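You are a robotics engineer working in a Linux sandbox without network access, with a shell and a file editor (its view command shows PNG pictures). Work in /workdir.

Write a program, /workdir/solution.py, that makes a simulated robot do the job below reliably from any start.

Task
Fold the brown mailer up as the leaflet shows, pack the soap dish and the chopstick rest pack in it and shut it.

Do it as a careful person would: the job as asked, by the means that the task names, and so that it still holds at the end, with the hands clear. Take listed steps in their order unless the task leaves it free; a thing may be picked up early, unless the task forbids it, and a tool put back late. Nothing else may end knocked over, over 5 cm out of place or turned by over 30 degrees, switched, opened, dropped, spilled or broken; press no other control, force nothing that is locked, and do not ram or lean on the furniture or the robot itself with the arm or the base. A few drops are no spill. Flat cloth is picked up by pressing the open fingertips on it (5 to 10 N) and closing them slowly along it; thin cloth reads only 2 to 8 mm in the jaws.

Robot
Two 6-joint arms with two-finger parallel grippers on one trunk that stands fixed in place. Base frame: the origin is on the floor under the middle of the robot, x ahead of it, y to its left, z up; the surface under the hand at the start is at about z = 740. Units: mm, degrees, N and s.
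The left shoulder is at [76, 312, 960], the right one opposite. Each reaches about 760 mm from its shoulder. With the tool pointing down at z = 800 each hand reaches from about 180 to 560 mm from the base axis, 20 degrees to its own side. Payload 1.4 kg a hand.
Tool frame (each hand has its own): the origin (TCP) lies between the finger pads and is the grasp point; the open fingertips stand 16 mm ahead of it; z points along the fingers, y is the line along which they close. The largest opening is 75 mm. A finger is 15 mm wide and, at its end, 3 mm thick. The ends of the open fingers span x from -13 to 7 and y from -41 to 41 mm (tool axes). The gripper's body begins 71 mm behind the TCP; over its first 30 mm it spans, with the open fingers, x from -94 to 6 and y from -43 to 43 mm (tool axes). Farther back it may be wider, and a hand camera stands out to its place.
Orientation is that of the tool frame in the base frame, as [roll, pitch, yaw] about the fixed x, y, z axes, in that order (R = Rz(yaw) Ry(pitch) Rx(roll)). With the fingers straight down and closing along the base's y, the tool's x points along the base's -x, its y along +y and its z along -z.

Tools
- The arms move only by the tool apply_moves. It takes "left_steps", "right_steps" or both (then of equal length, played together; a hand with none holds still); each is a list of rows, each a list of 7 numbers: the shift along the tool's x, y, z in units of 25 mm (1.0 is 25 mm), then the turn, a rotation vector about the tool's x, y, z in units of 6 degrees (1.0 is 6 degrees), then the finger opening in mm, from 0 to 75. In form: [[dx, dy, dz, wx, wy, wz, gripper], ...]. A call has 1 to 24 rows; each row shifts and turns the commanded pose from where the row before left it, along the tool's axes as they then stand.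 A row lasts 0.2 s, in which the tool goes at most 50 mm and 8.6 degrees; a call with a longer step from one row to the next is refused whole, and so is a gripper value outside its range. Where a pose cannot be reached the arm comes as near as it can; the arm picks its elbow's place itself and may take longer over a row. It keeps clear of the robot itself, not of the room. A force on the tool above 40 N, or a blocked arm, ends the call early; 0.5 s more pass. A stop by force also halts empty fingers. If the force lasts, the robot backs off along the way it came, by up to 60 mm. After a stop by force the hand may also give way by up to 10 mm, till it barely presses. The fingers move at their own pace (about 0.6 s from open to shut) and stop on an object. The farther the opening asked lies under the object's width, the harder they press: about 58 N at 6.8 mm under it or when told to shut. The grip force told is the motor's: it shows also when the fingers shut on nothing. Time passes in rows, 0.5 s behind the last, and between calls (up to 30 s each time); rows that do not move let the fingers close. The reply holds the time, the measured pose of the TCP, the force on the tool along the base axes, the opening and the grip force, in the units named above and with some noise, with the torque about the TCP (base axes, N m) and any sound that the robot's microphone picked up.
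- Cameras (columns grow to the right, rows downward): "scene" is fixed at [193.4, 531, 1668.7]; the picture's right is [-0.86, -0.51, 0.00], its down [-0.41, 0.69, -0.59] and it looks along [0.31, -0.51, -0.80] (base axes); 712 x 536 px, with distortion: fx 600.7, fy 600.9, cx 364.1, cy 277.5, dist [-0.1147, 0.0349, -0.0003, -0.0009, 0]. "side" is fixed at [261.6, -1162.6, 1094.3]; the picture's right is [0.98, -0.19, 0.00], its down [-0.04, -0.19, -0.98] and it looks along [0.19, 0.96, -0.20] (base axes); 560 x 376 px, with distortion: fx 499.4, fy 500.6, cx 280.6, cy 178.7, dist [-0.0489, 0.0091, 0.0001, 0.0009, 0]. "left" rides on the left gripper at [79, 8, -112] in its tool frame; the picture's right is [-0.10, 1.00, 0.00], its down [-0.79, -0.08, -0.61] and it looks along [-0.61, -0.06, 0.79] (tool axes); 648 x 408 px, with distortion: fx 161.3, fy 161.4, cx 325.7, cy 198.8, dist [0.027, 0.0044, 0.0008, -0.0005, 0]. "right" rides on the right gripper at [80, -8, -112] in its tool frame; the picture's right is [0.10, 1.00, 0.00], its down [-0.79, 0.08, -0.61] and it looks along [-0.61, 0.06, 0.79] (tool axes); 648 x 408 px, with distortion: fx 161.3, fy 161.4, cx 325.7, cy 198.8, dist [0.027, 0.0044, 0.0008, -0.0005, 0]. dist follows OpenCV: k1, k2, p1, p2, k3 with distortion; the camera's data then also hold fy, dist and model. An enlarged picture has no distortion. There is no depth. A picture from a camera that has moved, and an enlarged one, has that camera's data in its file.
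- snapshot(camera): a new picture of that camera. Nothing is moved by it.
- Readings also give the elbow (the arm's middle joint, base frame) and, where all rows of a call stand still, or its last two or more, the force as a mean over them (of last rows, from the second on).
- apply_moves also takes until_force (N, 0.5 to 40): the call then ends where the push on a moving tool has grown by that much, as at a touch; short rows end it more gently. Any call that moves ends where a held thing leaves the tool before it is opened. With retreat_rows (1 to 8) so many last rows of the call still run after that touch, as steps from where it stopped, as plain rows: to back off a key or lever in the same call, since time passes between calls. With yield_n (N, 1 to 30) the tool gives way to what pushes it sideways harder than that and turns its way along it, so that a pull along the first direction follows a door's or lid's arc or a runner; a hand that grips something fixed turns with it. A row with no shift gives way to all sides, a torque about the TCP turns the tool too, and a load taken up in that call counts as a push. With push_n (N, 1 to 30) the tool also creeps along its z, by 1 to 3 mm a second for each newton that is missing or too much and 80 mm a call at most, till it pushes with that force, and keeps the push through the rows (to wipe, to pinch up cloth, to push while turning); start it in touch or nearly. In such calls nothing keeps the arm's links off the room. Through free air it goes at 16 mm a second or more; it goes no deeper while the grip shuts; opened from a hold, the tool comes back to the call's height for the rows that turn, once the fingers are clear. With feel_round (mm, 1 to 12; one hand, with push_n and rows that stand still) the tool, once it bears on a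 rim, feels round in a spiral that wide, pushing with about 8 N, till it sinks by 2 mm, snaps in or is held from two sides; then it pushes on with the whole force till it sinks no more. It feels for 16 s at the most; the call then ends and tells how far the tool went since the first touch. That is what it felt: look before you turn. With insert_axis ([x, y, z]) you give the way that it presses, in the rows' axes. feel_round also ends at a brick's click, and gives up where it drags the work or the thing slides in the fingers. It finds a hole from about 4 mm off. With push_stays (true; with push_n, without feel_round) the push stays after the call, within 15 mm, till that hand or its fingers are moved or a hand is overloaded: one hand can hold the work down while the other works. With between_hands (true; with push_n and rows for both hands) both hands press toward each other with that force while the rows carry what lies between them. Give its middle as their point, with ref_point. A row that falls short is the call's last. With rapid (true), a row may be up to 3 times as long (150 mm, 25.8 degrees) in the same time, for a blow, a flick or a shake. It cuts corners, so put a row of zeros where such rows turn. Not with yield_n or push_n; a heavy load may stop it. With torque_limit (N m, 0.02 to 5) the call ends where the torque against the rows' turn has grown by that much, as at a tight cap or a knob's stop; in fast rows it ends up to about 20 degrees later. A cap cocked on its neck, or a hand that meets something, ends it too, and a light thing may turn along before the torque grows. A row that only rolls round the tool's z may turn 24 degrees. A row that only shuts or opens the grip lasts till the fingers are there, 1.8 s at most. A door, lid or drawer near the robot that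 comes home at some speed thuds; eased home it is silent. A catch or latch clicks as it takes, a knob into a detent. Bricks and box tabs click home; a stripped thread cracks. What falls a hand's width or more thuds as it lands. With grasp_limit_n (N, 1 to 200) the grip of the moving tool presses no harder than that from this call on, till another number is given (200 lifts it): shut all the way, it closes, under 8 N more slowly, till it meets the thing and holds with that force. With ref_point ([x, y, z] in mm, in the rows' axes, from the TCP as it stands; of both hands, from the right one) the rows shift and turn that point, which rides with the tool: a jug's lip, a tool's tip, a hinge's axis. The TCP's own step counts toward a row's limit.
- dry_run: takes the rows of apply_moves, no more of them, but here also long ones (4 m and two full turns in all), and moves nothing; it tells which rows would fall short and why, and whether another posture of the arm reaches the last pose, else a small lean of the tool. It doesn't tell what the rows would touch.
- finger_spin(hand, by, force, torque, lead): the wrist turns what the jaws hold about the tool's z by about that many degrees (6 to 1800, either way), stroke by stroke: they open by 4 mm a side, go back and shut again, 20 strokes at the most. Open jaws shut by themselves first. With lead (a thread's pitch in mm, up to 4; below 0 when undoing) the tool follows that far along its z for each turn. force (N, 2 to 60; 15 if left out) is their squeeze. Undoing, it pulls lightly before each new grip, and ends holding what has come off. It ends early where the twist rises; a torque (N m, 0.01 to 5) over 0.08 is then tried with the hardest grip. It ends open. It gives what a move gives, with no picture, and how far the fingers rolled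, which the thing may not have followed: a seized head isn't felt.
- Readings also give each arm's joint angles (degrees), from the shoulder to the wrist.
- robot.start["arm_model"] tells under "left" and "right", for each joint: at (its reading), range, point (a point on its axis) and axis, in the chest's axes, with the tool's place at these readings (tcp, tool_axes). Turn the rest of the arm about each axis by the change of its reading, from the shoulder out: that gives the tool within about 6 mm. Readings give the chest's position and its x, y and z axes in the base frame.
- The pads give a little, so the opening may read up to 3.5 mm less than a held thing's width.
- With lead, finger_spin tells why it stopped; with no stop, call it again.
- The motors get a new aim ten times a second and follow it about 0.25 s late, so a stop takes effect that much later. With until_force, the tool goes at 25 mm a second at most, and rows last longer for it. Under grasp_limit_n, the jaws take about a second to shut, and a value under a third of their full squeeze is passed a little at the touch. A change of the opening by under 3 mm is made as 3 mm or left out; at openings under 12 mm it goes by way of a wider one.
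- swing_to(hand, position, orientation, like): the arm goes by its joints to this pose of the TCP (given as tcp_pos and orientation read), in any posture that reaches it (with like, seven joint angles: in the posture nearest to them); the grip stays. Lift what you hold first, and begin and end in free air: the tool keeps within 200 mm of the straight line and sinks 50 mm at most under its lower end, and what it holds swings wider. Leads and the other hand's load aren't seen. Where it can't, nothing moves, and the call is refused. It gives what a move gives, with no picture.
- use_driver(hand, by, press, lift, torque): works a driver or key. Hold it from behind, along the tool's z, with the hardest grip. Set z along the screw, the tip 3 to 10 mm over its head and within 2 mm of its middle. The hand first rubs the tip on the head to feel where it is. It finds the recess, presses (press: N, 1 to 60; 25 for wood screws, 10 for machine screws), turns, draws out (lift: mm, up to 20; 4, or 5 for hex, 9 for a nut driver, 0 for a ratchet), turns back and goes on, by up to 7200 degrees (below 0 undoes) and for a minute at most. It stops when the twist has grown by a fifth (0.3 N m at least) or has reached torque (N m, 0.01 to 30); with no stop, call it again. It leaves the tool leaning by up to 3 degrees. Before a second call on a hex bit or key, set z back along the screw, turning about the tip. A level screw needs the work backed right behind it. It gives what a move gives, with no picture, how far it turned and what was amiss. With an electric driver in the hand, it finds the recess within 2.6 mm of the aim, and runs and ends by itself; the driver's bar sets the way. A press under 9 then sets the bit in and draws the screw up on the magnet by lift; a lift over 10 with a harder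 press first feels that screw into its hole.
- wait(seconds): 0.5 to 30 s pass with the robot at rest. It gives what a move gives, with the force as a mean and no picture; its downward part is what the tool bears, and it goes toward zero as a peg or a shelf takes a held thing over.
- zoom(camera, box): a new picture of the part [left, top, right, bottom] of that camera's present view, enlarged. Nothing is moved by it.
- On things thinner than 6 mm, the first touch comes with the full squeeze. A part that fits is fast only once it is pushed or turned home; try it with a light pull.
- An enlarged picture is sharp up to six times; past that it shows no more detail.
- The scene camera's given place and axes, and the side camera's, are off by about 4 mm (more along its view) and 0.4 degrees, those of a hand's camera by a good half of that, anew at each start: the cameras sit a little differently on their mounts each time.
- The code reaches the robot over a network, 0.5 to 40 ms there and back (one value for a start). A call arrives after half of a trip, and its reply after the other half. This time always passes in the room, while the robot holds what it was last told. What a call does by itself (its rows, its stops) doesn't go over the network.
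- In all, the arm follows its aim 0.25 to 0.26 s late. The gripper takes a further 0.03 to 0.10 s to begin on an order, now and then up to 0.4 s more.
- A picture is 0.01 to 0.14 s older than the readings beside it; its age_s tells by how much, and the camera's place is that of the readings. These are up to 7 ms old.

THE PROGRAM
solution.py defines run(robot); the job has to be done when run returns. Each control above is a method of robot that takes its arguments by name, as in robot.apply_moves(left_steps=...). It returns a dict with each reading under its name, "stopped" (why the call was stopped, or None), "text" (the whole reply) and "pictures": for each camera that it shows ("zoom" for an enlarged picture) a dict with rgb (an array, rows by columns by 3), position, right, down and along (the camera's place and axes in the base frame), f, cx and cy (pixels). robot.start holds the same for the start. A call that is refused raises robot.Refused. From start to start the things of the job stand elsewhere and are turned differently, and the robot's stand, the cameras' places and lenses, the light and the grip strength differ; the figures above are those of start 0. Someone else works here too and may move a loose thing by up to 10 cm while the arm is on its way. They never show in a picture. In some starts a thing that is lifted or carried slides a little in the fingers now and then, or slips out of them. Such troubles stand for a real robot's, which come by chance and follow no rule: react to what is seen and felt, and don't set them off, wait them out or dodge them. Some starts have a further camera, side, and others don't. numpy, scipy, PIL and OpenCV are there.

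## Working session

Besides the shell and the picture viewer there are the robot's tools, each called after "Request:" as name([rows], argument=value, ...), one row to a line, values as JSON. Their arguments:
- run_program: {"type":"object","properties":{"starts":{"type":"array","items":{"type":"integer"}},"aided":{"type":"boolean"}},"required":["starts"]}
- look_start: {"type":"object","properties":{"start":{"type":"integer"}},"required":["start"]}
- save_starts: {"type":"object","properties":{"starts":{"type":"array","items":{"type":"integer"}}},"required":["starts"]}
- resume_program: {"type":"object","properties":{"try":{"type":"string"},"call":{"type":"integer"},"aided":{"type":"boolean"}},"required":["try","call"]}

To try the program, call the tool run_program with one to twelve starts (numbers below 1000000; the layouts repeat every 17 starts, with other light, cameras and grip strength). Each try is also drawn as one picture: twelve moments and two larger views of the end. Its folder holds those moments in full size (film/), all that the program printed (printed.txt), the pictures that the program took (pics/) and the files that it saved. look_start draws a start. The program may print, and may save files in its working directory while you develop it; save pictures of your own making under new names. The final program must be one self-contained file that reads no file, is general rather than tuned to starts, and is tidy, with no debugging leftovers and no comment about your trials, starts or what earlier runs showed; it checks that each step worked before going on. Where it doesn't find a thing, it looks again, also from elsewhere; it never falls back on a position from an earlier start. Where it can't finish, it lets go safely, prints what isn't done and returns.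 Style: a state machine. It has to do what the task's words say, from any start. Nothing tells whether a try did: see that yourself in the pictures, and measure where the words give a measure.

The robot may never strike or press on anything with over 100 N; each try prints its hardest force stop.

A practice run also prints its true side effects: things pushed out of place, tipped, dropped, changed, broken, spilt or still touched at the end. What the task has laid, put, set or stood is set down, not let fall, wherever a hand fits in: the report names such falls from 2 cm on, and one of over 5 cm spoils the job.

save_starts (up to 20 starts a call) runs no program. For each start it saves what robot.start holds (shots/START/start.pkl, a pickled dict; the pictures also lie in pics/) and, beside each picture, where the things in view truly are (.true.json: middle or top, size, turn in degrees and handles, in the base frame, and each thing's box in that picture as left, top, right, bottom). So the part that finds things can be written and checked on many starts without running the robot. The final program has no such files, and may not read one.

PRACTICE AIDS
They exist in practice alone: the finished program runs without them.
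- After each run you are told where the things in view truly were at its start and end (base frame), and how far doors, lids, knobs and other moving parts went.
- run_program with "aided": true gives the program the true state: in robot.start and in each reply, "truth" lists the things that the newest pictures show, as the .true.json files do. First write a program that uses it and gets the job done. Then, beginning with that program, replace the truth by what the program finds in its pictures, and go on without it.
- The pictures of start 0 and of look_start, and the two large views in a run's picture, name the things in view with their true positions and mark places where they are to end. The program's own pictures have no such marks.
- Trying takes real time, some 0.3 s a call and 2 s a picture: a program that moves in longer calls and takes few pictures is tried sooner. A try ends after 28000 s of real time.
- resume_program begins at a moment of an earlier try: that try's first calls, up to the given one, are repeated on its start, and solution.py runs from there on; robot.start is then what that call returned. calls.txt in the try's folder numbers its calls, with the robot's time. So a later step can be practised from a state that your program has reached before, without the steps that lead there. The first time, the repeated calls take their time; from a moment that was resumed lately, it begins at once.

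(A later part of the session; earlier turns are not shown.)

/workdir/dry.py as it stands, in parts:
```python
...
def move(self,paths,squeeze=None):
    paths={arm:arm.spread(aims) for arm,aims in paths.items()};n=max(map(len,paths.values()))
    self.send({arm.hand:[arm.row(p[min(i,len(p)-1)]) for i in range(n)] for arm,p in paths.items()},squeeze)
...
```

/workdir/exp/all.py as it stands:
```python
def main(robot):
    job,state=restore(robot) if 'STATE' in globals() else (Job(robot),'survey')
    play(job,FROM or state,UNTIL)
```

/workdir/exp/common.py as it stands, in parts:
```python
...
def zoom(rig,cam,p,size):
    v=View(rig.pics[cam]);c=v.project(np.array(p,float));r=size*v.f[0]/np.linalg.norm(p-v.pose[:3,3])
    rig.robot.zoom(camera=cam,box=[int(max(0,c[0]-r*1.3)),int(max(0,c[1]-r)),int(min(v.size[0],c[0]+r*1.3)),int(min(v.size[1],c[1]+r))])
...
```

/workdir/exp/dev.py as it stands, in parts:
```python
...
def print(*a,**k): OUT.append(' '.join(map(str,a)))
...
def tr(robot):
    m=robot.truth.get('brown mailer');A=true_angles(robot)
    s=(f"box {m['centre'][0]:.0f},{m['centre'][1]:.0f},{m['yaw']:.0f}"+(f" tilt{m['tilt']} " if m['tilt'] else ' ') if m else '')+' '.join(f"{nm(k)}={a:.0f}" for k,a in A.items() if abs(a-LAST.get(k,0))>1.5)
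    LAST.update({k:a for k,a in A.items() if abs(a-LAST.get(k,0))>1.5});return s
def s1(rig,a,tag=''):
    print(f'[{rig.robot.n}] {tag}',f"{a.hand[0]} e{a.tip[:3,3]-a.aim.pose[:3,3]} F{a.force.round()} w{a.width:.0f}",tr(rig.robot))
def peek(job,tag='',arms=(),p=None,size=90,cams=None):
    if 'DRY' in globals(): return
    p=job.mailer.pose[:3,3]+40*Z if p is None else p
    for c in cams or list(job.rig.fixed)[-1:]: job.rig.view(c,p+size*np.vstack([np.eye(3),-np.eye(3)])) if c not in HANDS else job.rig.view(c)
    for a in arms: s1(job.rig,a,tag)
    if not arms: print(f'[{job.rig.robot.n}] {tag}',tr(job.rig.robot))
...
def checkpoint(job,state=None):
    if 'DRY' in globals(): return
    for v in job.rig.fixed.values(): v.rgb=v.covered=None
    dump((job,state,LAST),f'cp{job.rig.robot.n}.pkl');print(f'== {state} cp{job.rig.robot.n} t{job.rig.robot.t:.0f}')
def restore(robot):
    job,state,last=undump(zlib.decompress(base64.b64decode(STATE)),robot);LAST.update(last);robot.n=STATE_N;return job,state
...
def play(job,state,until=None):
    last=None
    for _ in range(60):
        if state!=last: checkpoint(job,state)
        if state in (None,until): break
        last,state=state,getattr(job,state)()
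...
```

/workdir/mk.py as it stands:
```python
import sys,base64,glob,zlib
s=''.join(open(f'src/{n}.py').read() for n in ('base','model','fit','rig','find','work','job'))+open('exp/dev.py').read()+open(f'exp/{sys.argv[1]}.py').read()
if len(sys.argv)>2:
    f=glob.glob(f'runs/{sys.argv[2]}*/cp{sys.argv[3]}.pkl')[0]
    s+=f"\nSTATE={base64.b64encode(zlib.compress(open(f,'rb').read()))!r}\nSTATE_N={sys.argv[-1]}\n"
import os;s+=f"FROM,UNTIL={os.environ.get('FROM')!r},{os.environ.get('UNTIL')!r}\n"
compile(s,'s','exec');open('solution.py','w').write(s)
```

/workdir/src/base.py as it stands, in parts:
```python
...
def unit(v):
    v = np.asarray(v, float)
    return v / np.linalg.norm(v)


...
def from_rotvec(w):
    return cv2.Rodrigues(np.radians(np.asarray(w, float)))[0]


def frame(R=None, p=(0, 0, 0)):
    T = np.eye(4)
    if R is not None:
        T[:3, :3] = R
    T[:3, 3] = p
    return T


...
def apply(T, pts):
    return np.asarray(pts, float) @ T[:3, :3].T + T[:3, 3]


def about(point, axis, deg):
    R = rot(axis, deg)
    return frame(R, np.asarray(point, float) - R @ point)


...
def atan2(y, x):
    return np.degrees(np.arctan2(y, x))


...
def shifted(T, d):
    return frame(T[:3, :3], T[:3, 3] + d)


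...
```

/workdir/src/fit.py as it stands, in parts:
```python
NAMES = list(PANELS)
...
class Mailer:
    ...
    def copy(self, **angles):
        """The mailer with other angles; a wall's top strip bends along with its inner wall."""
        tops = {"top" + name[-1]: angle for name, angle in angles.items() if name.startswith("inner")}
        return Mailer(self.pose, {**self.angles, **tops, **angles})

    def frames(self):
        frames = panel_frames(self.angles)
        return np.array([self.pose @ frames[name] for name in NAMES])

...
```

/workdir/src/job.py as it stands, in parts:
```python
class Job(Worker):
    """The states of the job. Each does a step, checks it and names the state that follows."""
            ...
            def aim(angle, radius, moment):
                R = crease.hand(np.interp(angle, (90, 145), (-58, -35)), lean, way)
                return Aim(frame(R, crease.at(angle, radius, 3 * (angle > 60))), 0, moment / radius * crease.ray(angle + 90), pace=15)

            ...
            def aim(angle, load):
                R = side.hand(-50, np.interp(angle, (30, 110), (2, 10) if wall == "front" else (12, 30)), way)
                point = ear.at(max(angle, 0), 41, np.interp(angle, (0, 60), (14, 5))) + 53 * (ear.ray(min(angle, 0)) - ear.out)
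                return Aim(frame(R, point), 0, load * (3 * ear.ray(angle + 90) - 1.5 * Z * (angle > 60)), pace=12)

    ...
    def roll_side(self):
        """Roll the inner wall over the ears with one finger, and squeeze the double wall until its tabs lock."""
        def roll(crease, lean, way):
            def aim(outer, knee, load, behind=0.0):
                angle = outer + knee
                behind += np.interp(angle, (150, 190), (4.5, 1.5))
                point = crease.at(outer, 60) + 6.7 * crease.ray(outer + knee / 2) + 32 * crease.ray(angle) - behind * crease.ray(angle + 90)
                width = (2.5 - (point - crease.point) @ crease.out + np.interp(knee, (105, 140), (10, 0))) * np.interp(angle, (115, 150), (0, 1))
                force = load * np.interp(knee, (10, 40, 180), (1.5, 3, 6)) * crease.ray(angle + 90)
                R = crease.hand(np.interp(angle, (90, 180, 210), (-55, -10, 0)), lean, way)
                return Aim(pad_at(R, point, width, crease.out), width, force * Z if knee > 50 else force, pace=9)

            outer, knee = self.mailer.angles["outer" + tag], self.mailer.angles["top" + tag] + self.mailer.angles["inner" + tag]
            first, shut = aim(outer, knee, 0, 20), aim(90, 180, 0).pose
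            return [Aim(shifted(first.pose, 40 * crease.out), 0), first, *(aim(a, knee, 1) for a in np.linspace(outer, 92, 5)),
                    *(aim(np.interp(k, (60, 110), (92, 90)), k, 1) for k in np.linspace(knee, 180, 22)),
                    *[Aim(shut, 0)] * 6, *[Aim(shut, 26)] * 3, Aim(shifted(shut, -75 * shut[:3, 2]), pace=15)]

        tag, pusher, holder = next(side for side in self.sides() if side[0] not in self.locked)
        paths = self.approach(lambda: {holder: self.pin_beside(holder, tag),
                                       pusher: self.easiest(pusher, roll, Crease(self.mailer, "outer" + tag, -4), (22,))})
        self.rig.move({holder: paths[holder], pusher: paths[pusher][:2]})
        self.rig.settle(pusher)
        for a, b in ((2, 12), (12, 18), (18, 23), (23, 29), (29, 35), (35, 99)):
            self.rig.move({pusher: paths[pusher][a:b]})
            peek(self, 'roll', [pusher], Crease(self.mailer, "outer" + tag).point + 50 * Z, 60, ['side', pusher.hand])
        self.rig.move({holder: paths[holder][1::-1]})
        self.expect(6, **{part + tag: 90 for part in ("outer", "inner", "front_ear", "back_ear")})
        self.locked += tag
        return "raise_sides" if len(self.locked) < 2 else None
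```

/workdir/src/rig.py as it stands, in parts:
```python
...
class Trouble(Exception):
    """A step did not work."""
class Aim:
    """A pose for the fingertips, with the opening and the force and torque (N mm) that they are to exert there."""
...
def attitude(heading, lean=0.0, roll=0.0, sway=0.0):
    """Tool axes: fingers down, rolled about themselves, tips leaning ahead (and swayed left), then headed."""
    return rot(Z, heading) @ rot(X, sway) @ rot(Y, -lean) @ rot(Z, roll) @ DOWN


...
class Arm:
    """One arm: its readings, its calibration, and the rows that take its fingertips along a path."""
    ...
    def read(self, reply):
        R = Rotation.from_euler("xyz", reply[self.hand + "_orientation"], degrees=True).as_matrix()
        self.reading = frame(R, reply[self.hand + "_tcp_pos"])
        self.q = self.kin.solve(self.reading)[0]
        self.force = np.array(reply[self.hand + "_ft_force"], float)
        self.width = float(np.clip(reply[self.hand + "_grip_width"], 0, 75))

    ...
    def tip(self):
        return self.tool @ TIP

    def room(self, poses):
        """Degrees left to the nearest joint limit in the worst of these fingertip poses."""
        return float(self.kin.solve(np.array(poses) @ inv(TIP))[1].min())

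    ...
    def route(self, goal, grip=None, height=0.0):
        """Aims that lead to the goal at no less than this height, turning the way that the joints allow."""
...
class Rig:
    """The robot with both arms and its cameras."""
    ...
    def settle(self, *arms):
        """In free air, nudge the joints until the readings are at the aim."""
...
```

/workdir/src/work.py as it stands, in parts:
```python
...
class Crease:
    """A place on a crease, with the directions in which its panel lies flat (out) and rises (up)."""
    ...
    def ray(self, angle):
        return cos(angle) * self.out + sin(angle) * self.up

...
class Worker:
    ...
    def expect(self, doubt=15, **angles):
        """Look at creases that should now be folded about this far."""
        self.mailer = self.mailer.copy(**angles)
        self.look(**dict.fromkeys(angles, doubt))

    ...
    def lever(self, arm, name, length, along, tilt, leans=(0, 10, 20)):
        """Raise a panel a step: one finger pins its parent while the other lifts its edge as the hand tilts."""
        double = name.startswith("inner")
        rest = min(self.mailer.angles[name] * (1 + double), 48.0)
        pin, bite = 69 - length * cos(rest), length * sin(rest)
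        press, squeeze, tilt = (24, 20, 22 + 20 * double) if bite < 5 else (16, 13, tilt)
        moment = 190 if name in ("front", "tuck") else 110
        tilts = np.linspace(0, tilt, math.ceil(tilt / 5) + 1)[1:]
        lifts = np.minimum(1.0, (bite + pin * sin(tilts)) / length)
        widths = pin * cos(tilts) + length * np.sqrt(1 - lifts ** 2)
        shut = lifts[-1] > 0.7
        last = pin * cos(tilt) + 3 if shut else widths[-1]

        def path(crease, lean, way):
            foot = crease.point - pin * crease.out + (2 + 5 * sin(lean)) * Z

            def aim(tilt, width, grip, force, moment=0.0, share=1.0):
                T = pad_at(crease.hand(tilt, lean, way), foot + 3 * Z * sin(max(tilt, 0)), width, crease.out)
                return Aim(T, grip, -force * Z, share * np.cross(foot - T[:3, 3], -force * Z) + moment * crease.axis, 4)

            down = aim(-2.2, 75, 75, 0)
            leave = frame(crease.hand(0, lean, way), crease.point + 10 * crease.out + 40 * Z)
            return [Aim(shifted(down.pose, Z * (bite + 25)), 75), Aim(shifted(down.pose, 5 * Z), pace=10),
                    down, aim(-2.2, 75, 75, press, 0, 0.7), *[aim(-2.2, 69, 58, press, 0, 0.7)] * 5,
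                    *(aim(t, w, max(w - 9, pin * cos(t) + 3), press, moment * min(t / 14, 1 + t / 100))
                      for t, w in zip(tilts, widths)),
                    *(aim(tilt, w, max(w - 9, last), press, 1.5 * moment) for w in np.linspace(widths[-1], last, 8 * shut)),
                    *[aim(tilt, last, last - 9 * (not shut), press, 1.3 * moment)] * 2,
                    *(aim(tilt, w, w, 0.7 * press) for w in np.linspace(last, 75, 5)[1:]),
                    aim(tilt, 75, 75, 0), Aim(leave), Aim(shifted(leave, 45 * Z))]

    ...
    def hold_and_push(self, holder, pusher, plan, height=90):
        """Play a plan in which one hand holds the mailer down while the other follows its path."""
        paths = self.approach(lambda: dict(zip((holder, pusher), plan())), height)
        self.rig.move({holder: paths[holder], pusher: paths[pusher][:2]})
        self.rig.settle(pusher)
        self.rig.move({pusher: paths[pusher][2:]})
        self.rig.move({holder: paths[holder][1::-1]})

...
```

```bash
cd /workdir && cat p; for d in $(ls -d runs/* | tail -4); do echo $d; cat $d/out.txt | cut -c1-170; done
```

```text
#!/bin/bash
d=$(ls -d runs/${1}* | tail -1); echo $d; sed 's/ *$//' $d/out.txt | sed 's/  */ /g; s/\[ /[/g; s/array//g' | cut -c1-${2:-330}
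runs/037_start0
== survey cp0 t0
== clear_table cp25 t24
== place_blank cp81 t80
   ! 87 left hand out of reach, approached as far as the arm can: row 20 (row 20: the arm would meet the robot's body; short by 12.0 mm and 0.0 degrees)
EXC Trouble('a pose was out of reach') [('play', 1468), ('place_blank', 1247), ('slide', 1085), ('move', 714), ('send', 704)]
runs/037_start15
== survey cp0 t0
== clear_table cp25 t24
== place_blank cp76 t68
== lift_edges cp132 t107
[148] q0.89 box 364,-45,-4  
[163] q0.89 box 363,-46,-4 tuck=4 
[178] q0.89 box 364,-45,-4 tuck=8 
[193] q0.88 box 363,-47,-4 tuck=19 
[207] q0.88 box 362,-51,-4 tuck=36 
[223] q0.92 box 362,-51,-4 front=6 
   ! 233 right hand out of reach, approached as far as the arm can: row 8 (row 8: the arm would meet the robot's body; short by 3.0 mm and 1.0 degrees)
EXC Trouble('a pose was out of reach') [('play', 1468), ('lift_edges', 1257), ('lever', 1128), ('move', 714), ('send', 704)]
runs/037_start3
== survey cp0 t0
== clear_table cp25 t25
== place_blank cp54 t47
[59] q0.98 box 331,100,-117  BAD pose[323.8 104.6]-117
[68] q0.98 box 380,27,-140  BAD pose[372.7  31.9]-139
[73] q0.97 box 380,27,-140  BAD pose[373.2  32. ]-139
[82] q0.96 box 398,19,-165  BAD pose[391.1  24.5]-163
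[87] q0.95 box 398,19,-165  BAD pose[391.2  24.2]-163
[96] q0.95 box 390,29,-174  BAD pose[383.2  33.9]-173
[101] q0.95 box 390,29,-174  BAD pose[383.3  33.5]-173
[110] q0.95 box 388,33,-178  BAD pose[381.2  38.8]-177
== lift_edges cp110 t87
[116] q0.89 box 388,33,-178  BAD pose[381.1  39.7]-176
[126] q0.91 box 388,32,-178 tuck=7 BAD pose[381.   38.1]-177
[131] q0.89 box 388,32,-178  BAD pose[381.   38.1]-176
[141] q0.90 box 388,32,-178 tuck=13 BAD pose[381.   37.7]-177
[146] q0.89 box 388,32,-178  BAD pose[380.9  37.9]-177
[156] q0.89 box 388,35,-178 tuck=20 BAD pose[380.8  41.1]-177
[161] q0.89 box 388,35,-178  BAD pose[380.8  41.4]-177
[171] q0.89 box 387,40,-178 tuck=34 BAD pose[380.2  45.9]-177
[177] q0.93 box 387,40,-178  BAD pose[379.9  44.5]-177
   ! 182 stopped in row 22 (left hand): the force on the tool passed its limit at 40 N (the readings are from after the stop); the commanded pose is now the me
EXC Trouble('stopped in row 22 (left hand): the force on the tool passed its limit at 40 N (the readings are from after the stop); the commanded pose is n [('play', 1468)
runs/037_start7
== survey cp0 t0
== clear_table cp25 t24
== place_blank cp78 t68
== lift_edges cp120 t97
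[136] q0.96 box 402,-40,-1 tuck=9 
[151] q0.96 box 402,-40,-1 tuck=14 
[166] q0.95 box 401,-43,-2 tuck=29 
[182] q0.95 box 401,-44,-2 front=7 
[197] q0.96 box 401,-42,-2 front=15 
== raise_walls cp197 t185
[226] q0.84 box 402,-26,-3 back=91 front=91 beL=-34 feL=-24 lid=-21 beR=-34 feR=-24 tuck=23 
== turn_box cp226 t247
[238] q0.83 box 409,-15,-62 back=89 front=89 
[249] q0.93 box 417,-6,-89  
== lift_sides cp249 t279
```

```bash
cd /workdir
python3 - <<'E'
s=open('src/job.py').read()
s=s.replace("+ 32 * crease.ray(angle) - behind","+ np.interp(knee, (120, 180), (32, 46)) * crease.ray(angle) - behind")
s=s.replace("force * Z if knee > 50 else force","-load * np.interp(knee, (120, 170), (3, 12)) * Z if knee > 50 else force")
a=s.index("        for a, b in ((2, 12)");b=s.index("        self.rig.move({holder: paths[holder][1::-1]})\n        self.expect(6")
s=s[:a]+"        self.trial(pusher,holder,paths,tag)\n"+s[b:]
open('src/job.py','w').write(s)
E
cat > exp/x1.py <<'E'
def trial(self,pusher,holder,paths,tag):
    c=Crease(self.mailer,"outer"+tag);mv=self.rig.move
    pk=lambda t:peek(self,t,[pusher],c.point+50*Z,60,['scene',pusher.hand])
    P=paths[pusher];mv({pusher:P[2:29]});pk('in')
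    sq=Aim(P[29].pose,0,-10*Z);mv({pusher:[sq]*15});pk('sq')
    mv({holder:paths[holder][1::-1]})
    mv({pusher:[Aim(about(c.point,c.axis,a)@sq.pose,0,-10*Z) for a in (8,-8)*3+(0,0)]});pk('rock')
    def on(m,f):
        a,b=(apply(m.frames()[NAMES.index(w+'_earL')],(-137,s*106.5,1.4)) for w,s in(('front',-1),('back',1)))
        d=b-a;R=attitude(atan2(d[1],d[0])-90,15);R=from_rotvec(np.degrees(np.cross(R[:,1],unit(d))))@R
        return Aim(frame(R,(a+b)/2),np.linalg.norm(d)-3,-f*Z,pace=4)
    a=on(self.mailer,0);mv({holder:holder.route(shifted(a.pose,15*Z),a.grip,100)});self.rig.settle(holder)
    mv({holder:[a,on(self.mailer,8)]});s1(self.rig,holder);pk('touch')
    A=self.mailer.angles
    mv({holder:[on(self.mailer.copy(front=A['front']+s*(93-A['front']),back=A['back']+s*(93-A['back'])),8) for s in np.linspace(0,1,8)]});s1(self.rig,holder);pk('pull')
    mv({pusher:[sq]*8});pk('end');raise Trouble('end')
Job.trial=trial
E
cat exp/all.py >> exp/x1.py; python3 mk.py x1 035 331
```

```text
(no output)
```

Request:
resume_program(try="035_start12", call=331, aided=true)

```text
start 12: the program ran to its end; ended at 439 s after 33 calls; force stops 0; side effects: post box right side is still touched; post box right inner is still touched; post box left front ear is still touched; picture: runs/038_start12/film.png
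truly, at the start (base frame, mm): brown mailer middle [384.0, -7.0, 741.0], turned -128.0 degrees; soap dish middle [530.0, 313.0, 749.0], turned 112.0 degrees; brown mailer inside top [387.0, -9.0, 743.0], turned -128.0 degrees; chopstick rest pack middle [433.0, -319.0, 748.0], turned 134.0 degrees; brown mailer right back ear middle [379.0, -155.0, 741.0], turned to 0.0 degrees (shut 90.0, open 0.0); brown mailer right outer wall middle [306.0, -109.0, 741.0], turned to -0.0 degrees (shut 90.0, open 0.0); brown mailer right wall top middle [285.0, -135.0, 741.0], turned to 0.0 degrees (shut 90.0, open 0.0); brown mailer right inner wall middle [265.0, -161.0, 741.0], turned to 0.0 degrees (shut 90.0, open 0.0); brown mailer right lid wing middle [456.0, -200.0, 741.0], turned to 0.0 degrees (shut 90.0, open 0.0); brown mailer back wall middle [453.0, -60.0, 741.0], turned to -0.0 degrees (shut 90.0, open 0.0); brown mailer right front ear middle [242.0, -50.0, 741.0], turned to -0.0 degrees (shut 90.0, open 0.0); brown mailer lid middle [521.0, -113.0, 741.0], turned to -0.0 degrees (shut 90.0, open 0.0); brown mailer front wall middle [315.0, 46.0, 741.0], turned to 0.0 degrees (shut 90.0, open 0.0); brown mailer tuck flap middle [587.0, -163.0, 741.0], turned to -0.0 degrees (shut 90.0, open 0.0); brown mailer left back ear middle [526.0, 36.0, 741.0], turned to 0.0 degrees (shut 90.0, open 0.0); brown mailer left lid wing middle [589.0, -27.0, 741.0], turned to 0.0 degrees (shut 90.0, open 0.0)
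truly, at the end (base frame, mm): brown mailer middle [440.0, 22.0, 746.0], turned -94.0 degrees; soap dish middle [381.0, 459.0, 749.0], turned 180.0 degrees; brown mailer inside top [444.0, 21.0, 748.0], turned -94.0 degrees; chopstick rest pack middle [380.0, -464.0, 748.0], turned 180.0 degrees; brown mailer right wall top middle [433.0, -76.0, 803.0], turned to 58.2 degrees (shut 90.0, open 0.0); brown mailer right inner wall middle [433.0, -72.0, 776.0], turned to 121.3 degrees (shut 90.0, open 0.0); brown mailer right outer wall middle [433.0, -78.0, 772.0], turned to 90.4 degrees (shut 90.0, open 0.0); brown mailer left front ear middle [403.0, 138.0, 782.0], turned to 39.0 degrees (shut 90.0, open 0.0); brown mailer right front ear middle [397.0, -72.0, 774.0], turned to 90.0 degrees (shut 90.0, open 0.0); brown mailer right back ear middle [469.0, -77.0, 774.0], turned to 89.9 degrees (shut 90.0, open 0.0); brown mailer left outer wall middle [450.0, 150.0, 752.0], turned to 0.0 degrees (shut 90.0, open 0.0); brown mailer left back ear middle [486.0, 121.0, 783.0], turned to 68.2 degrees (shut 90.0, open 0.0); brown mailer left wall top middle [452.0, 183.0, 754.0], turned to 0.2 degrees (shut 90.0, open 0.0); brown mailer left inner wall middle [454.0, 214.0, 762.0], turned to 12.7 degrees (shut 90.0, open 0.0); brown mailer front wall middle [378.0, 25.0, 775.0], turned to 81.6 degrees (shut 90.0, open 0.0); brown mailer right lid wing middle [525.0, -99.0, 850.0], turned to -1.3 degrees (shut 90.0, open 0.0)
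truly, parts that move: brown mailer right back ear turns from 90 (shut) to 0 (open) degrees: 0 at the start, 0 to 90.2 on the way, 89.9 at the end; brown mailer right outer wall turns from 90 (shut) to 0 (open) degrees: -0 at the start, -0 to 90.5 on the way, 90.4 at the end; brown mailer right wall top turns from 90 (shut) to 0 (open) degrees: 0 at the start, 0 to 58.2 on the way, 58.2 at the end; brown mailer right inner wall turns from 90 (shut) to 0 (open) degrees: 0 at the start, 0 to 124.2 on the way, 121.3 at the end; brown mailer right lid wing turns from 90 (shut) to 0 (open) degrees: 0 at the start, -1.4 to 0 on the way, -1.3 at the end; brown mailer back wall turns from 90 (shut) to 0 (open) degrees: -0 at the start, -0 to 81.3 on the way, 81.3 at the end; brown mailer right front ear turns from 90 (shut) to 0 (open) degrees: -0 at the start, -0 to 90 on the way, 90 at the end; brown mailer lid turns from 90 (shut) to 0 (open) degrees: -0 at the start, -19.8 to -0 on the way, -19.8 at the end
real 67 EXC Trouble('end') [('play', 1466), ('roll_side', 1391), ('trial', 1488)]
```

```bash
cd /workdir && ./p
```

```text
runs/038_start12
== roll_side cp331 t0
[336] q0.88 box 422,3,-94 outerR=41 BAD kneeR:11/17
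[344] in r e[0.4 5.6 20.6] F[-5. -3. 26.] w23 box 422,2,-94 beR=90 feR=90 innerR=120 outerR=90 topR=29
[347] sq r e[0.2 0.9 19.6] F[-5. -4. 23.] w12 box 422,2,-94 back=79 innerR=124 topR=47
[351] rock r e[17.7 16.4 18.5] F[-2. -1. 16.] w8 box 440,22,-94 tilt3 back=81 innerR=122 topR=58
[356] l e[-7.8 3.7 -16.4] F[1. -1. 1.] w54 box 440,22,-94 tilt3 feL=33
[358] touch r e[17.8 16.5 18.5] F[-2. 0. 15.] w8 box 440,22,-94 tilt3
[359] l e[-10.7 6. -17.5] F[-1. 0. 1.] w28 box 440,22,-94 tilt3 feL=39
[361] pull r e[17.8 16.4 18.4] F[-1. -0. 15.] w8 box 440,22,-94 tilt3
[364] end r e[17.8 16.3 18.4] F[-1. -1. 15.] w8 box 440,22,-94 tilt3
EXC Trouble('end') [('play', 1466), ('roll_side', 1391), ('trial', 1488)]
```

```bash
cd /workdir
cat >> exp/dev.py <<'E'
_send=Rig.send
def send(s,rows,squeeze):
    n=min([TRACE[f.name] for f in traceback.extract_stack() if f.name in TRACE]+[99])
    if n==99 or any(f.name in('approach','settle','park') for f in traceback.extract_stack()): return _send(s,rows,squeeze)
    for i in range(0,max(map(len,rows.values())),n):
        _send(s,{h:r[i:i+n] for h,r in rows.items()},squeeze)
        for c in s.fixed: s.robot.zoom(camera=c,box=[100,60,500,360] if c=='side' else [150,100,560,420])
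        t=tr(s.robot);a=s.arms[list(rows)[-1]]
        if '=' in t or 'tilt' in t: print(f' {s.robot.n}',f"e{(a.tip[:3,3]-s.trace_aims[a.hand][min(i+n,len(s.trace_aims[a.hand]))-1].pose[:3,3]).round()}F{a.force.round()}w{a.width:.0f}".replace('.',''),t.split(' ',2)[-1])
_row=Arm.row;ROWAIMS={}
def row(s,aim): ROWAIMS.setdefault(s.hand,[]).append(aim);return _row(s,aim)
def send2(s,rows,squeeze):
    s.trace_aims=dict(ROWAIMS);ROWAIMS.clear();return send(s,rows,squeeze)
Arm.row=row;Rig.send=send2
E
python3 - <<'E'
s=open('mk.py').read()
s=s.replace("compile(s,","s+=f\"TRACE={ {k.split(':')[0]:int(k.split(':')[1]) for k in os.environ.get('TRACE','').split(',') if k} }\\n\"\ncompile(s,")
open('mk.py','w').write(s)
s=open('src/work.py').read()
s=s.replace("(24, 20, 22 + 20 * double) if bite < 5 else","((22, 12, 42) if double else (22, 20, 24)) if bite < 5 else")
s=s.replace("pin, bite = 69 - length","pin, bite = 69 + 2 * double - length").replace("aim(-2.2, 69, 58,","aim(-2.2, 69 + 2 * double, 58,")
open('src/work.py','w').write(s)
s=open('src/job.py').read()
s=s.replace("        self.trial(pusher,holder,paths,tag)\n","        self.rig.move({pusher: paths[pusher][2:]})\n").replace("*[Aim(shut, 0)] * 6","*[Aim(shut, 0, -8 * Z)] * 10").replace("(120, 180), (32, 46)","(120, 180), (30, 36)").replace("(3, 12)) * Z","(3, 8)) * Z")
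open('src/job.py','w').write(s)
E
cat > exp/x2.py <<'E'
def main(robot):
    job,state=restore(robot)
    Job.sides=lambda s:(("R",s.right,s.left),)
    play(job,'lift_sides','roll_side');checkpoint(job,'roll_side');job.roll_side()
E
TRACE=lever:5,fold_ears:4,raise_sides:6,roll_side:5 python3 mk.py x2 034 216
```

```text
(no output)
```

Request:
resume_program(try="034_start12", call=216, aided=true)

```text
start 12: the program ran to its end; ended at 394 s after 270 calls; force stops 0; side effects: none; picture: runs/039_start12/film.png
truly, at the start (base frame, mm): brown mailer middle [384.0, -7.0, 741.0], turned -128.0 degrees; soap dish middle [530.0, 313.0, 749.0], turned 112.0 degrees; brown mailer inside top [387.0, -9.0, 743.0], turned -128.0 degrees; chopstick rest pack middle [433.0, -319.0, 748.0], turned 134.0 degrees; brown mailer right back ear middle [379.0, -155.0, 741.0], turned to 0.0 degrees (shut 90.0, open 0.0); brown mailer right outer wall middle [306.0, -109.0, 741.0], turned to -0.0 degrees (shut 90.0, open 0.0); brown mailer right wall top middle [285.0, -135.0, 741.0], turned to 0.0 degrees (shut 90.0, open 0.0); brown mailer right inner wall middle [265.0, -161.0, 741.0], turned to 0.0 degrees (shut 90.0, open 0.0); brown mailer right lid wing middle [456.0, -200.0, 741.0], turned to 0.0 degrees (shut 90.0, open 0.0); brown mailer back wall middle [453.0, -60.0, 741.0], turned to -0.0 degrees (shut 90.0, open 0.0); brown mailer right front ear middle [242.0, -50.0, 741.0], turned to -0.0 degrees (shut 90.0, open 0.0); brown mailer lid middle [521.0, -113.0, 741.0], turned to -0.0 degrees (shut 90.0, open 0.0); brown mailer front wall middle [315.0, 46.0, 741.0], turned to 0.0 degrees (shut 90.0, open 0.0); brown mailer tuck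 flap middle [587.0, -163.0, 741.0], turned to -0.0 degrees (shut 90.0, open 0.0); brown mailer left back ear middle [526.0, 36.0, 741.0], turned to 0.0 degrees (shut 90.0, open 0.0); brown mailer left lid wing middle [589.0, -27.0, 741.0], turned to 0.0 degrees (shut 90.0, open 0.0)
truly, at the end (base frame, mm): brown mailer middle [418.0, -2.0, 741.0], turned -92.0 degrees; soap dish middle [381.0, 459.0, 749.0], turned 180.0 degrees; brown mailer inside top [422.0, -3.0, 743.0], turned -92.0 degrees; chopstick rest pack middle [380.0, -464.0, 748.0], turned 180.0 degrees; brown mailer right inner wall middle [413.0, -113.0, 809.0], turned to 65.4 degrees (shut 90.0, open 0.0); brown mailer front wall middle [356.0, 0.0, 771.0], turned to 82.4 degrees (shut 90.0, open 0.0); brown mailer right front ear middle [377.0, -100.0, 773.0], turned to 80.5 degrees (shut 90.0, open 0.0); brown mailer back wall middle [479.0, -5.0, 771.0], turned to 82.3 degrees (shut 90.0, open 0.0); brown mailer right wall top middle [412.0, -139.0, 791.0], turned to 35.8 degrees (shut 90.0, open 0.0); brown mailer right outer wall middle [413.0, -120.0, 765.0], turned to 50.6 degrees (shut 90.0, open 0.0); brown mailer left front ear middle [353.0, 119.0, 769.0], turned to -17.6 degrees (shut 90.0, open 0.0); brown mailer left outer wall middle [423.0, 126.0, 742.0], turned to 0.1 degrees (shut 90.0, open 0.0); brown mailer right back ear middle [450.0, -103.0, 773.0], turned to 80.5 degrees (shut 90.0, open 0.0); brown mailer left back ear middle [497.0, 111.0, 768.0], turned to -31.6 degrees (shut 90.0, open 0.0); brown mailer lid middle [509.0, -6.0, 851.0], turned to -19.8 degrees (shut 90.0, open 0.0); brown mailer right lid wing middle [505.0, -115.0, 851.0], turned to -1.4 degrees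 (shut 90.0, open 0.0)
truly, parts that move: brown mailer right back ear turns from 90 (shut) to 0 (open) degrees: 0 at the start, -32.4 to 132.7 on the way, 80.5 at the end; brown mailer right outer wall turns from 90 (shut) to 0 (open) degrees: -0 at the start, -0.1 to 90.5 on the way, 50.6 at the end; brown mailer right wall top turns from 90 (shut) to 0 (open) degrees: 0 at the start, 0 to 66.3 on the way, 35.8 at the end; brown mailer right inner wall turns from 90 (shut) to 0 (open) degrees: 0 at the start, 0 to 114.4 on the way, 65.4 at the end; brown mailer right lid wing turns from 90 (shut) to 0 (open) degrees: 0 at the start, -1.4 to 0 on the way, -1.4 at the end; brown mailer back wall turns from 90 (shut) to 0 (open) degrees: -0 at the start, -0 to 87.4 on the way, 82.3 at the end; brown mailer right front ear turns from 90 (shut) to 0 (open) degrees: -0 at the start, -17.6 to 146.2 on the way, 80.5 at the end; brown mailer lid turns from 90 (shut) to 0 (open) degrees: -0 at the start, -19.8 to -0 on the way, -19.8 at the end
real 245 [486] q0.71 box 418,-2,-92  BAD beR:90/80 outerR:103/51 kneeR:185/101
```

```bash
cd /workdir && ./p
```

```text
runs/039_start12
== lift_sides cp216 t0
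 240 e[-3 -1 -3]F[-2 -1 22]w70 innerR=13 topR=13
 243 e[-3 -3 -6]F[0 -0 17]w59 innerR=10 topR=0
[262] q0.94 box 416,-1,-92
== fold_ears cp262 t281
 282 e[-11 3 -5]F[2 0 -1]w0 beR=0
 285 e[-9 6 -4]F[2 -1 -1]w0 beR=31
 288 e[-9 7 -4]F[3 -2 -2]w0 beR=68
 291 e[-10 6 -6]F[1 -0 2]w0 beR=94
 294 e[-0 4 -2]F[-1 -1 1]w0 back=83 beR=124
 297 e[0 4 -1]F[-1 -1 0]w0 back=81 beR=133
 300 e[-4 3 -3]F[-1 1 -2]w0 beR=116
 303 e[1 3 0]F[-4 1 2]w0 beR=76
 306 e[-0 3 1]F[1 1 -1]w0 beR=71
[319] q0.92 box 417,-1,-92
 339 e[10 2 3]F[-2 2 -1]w0 front=92 feR=18
 342 e[1 2 2]F[-3 -0 1]w0 front=94 feR=32
 345 e[-0 4 -3]F[0 -0 2]w0 front=92 feR=73
 348 e[-10 3 -6]F[2 -1 0]w0 front=83 feR=146
 354 e[-1 4 -1]F[-0 0 -1]w0 feR=113
 357 e[1 2 -1]F[1 0 0]w0 feR=80
[373] q0.89 box 417,-1,-92
== raise_sides cp373 t333
 389 e[-2 3 1]F[0 1 -3]w22 innerR=17 outerR=9 topR=5
 392 e[-3 4 0]F[2 -2 -2]w22 innerR=19 outerR=25 topR=6
 395 e[-3 4 -0]F[2 -3 -0]w22 back=80 beR=75 outerR=43
 398 e[-3 5 2]F[0 -1 -3]w22 beR=82 feR=83 outerR=62
 401 e[-1 7 4]F[1 -1 -2]w22 beR=87 feR=88 outerR=80
 404 e[0 7 4]F[-0 -1 0]w22 beR=90 feR=90 innerR=21 outerR=90
 407 e[-6 3 -3]F[-2 -0 -0]w22 beR=83 feR=84 innerR=15 outerR=65 topR=3
 410 e[-1 2 -0]F[2 -0 -1]w22 beR=75 feR=80 innerR=12 outerR=43 topR=1
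[423] q0.90 box 417,-2,-92 BAD kneeR:9/14
== roll_side cp423 t360
== roll_side cp423 t360
[428] q0.91 box 417,-2,-92 BAD kneeR:9/14
 443 e[-1 4 1]F[2 -0 -1]w0 beR=80 outerR=54
 446 e[-4 3 0]F[-1 -1 -2]w0 beR=85 feR=86 outerR=73
 449 e[1 4 2]F[-0 -1 -2]w0 beR=90 feR=90 innerR=16 outerR=90 topR=4
 452 e[0 5 3]F[-1 -3 4]w18 innerR=31 topR=15
 455 e[2 6 3]F[-4 -0 2]w45 innerR=38 topR=30
 458 e[1 7 -1]F[-3 -3 3]w48 innerR=48 outerR=87 topR=61
 461 e[-1 -1 -6]F[0 1 2]w28 innerR=87 topR=66
 464 e[-3 -1 -7]F[-2 0 9]w8 back=82 innerR=114 outerR=90
 473 e[-4 2 -8]F[0 0 -1]w26 innerR=107 topR=59
 476 e[0 2 0]F[2 1 -1]w27 beR=80 feR=80 innerR=65 outerR=51 topR=36
[486] q0.71 box 418,-2,-92 BAD beR:90/80 outerR:103/51 kneeR:185/101
```

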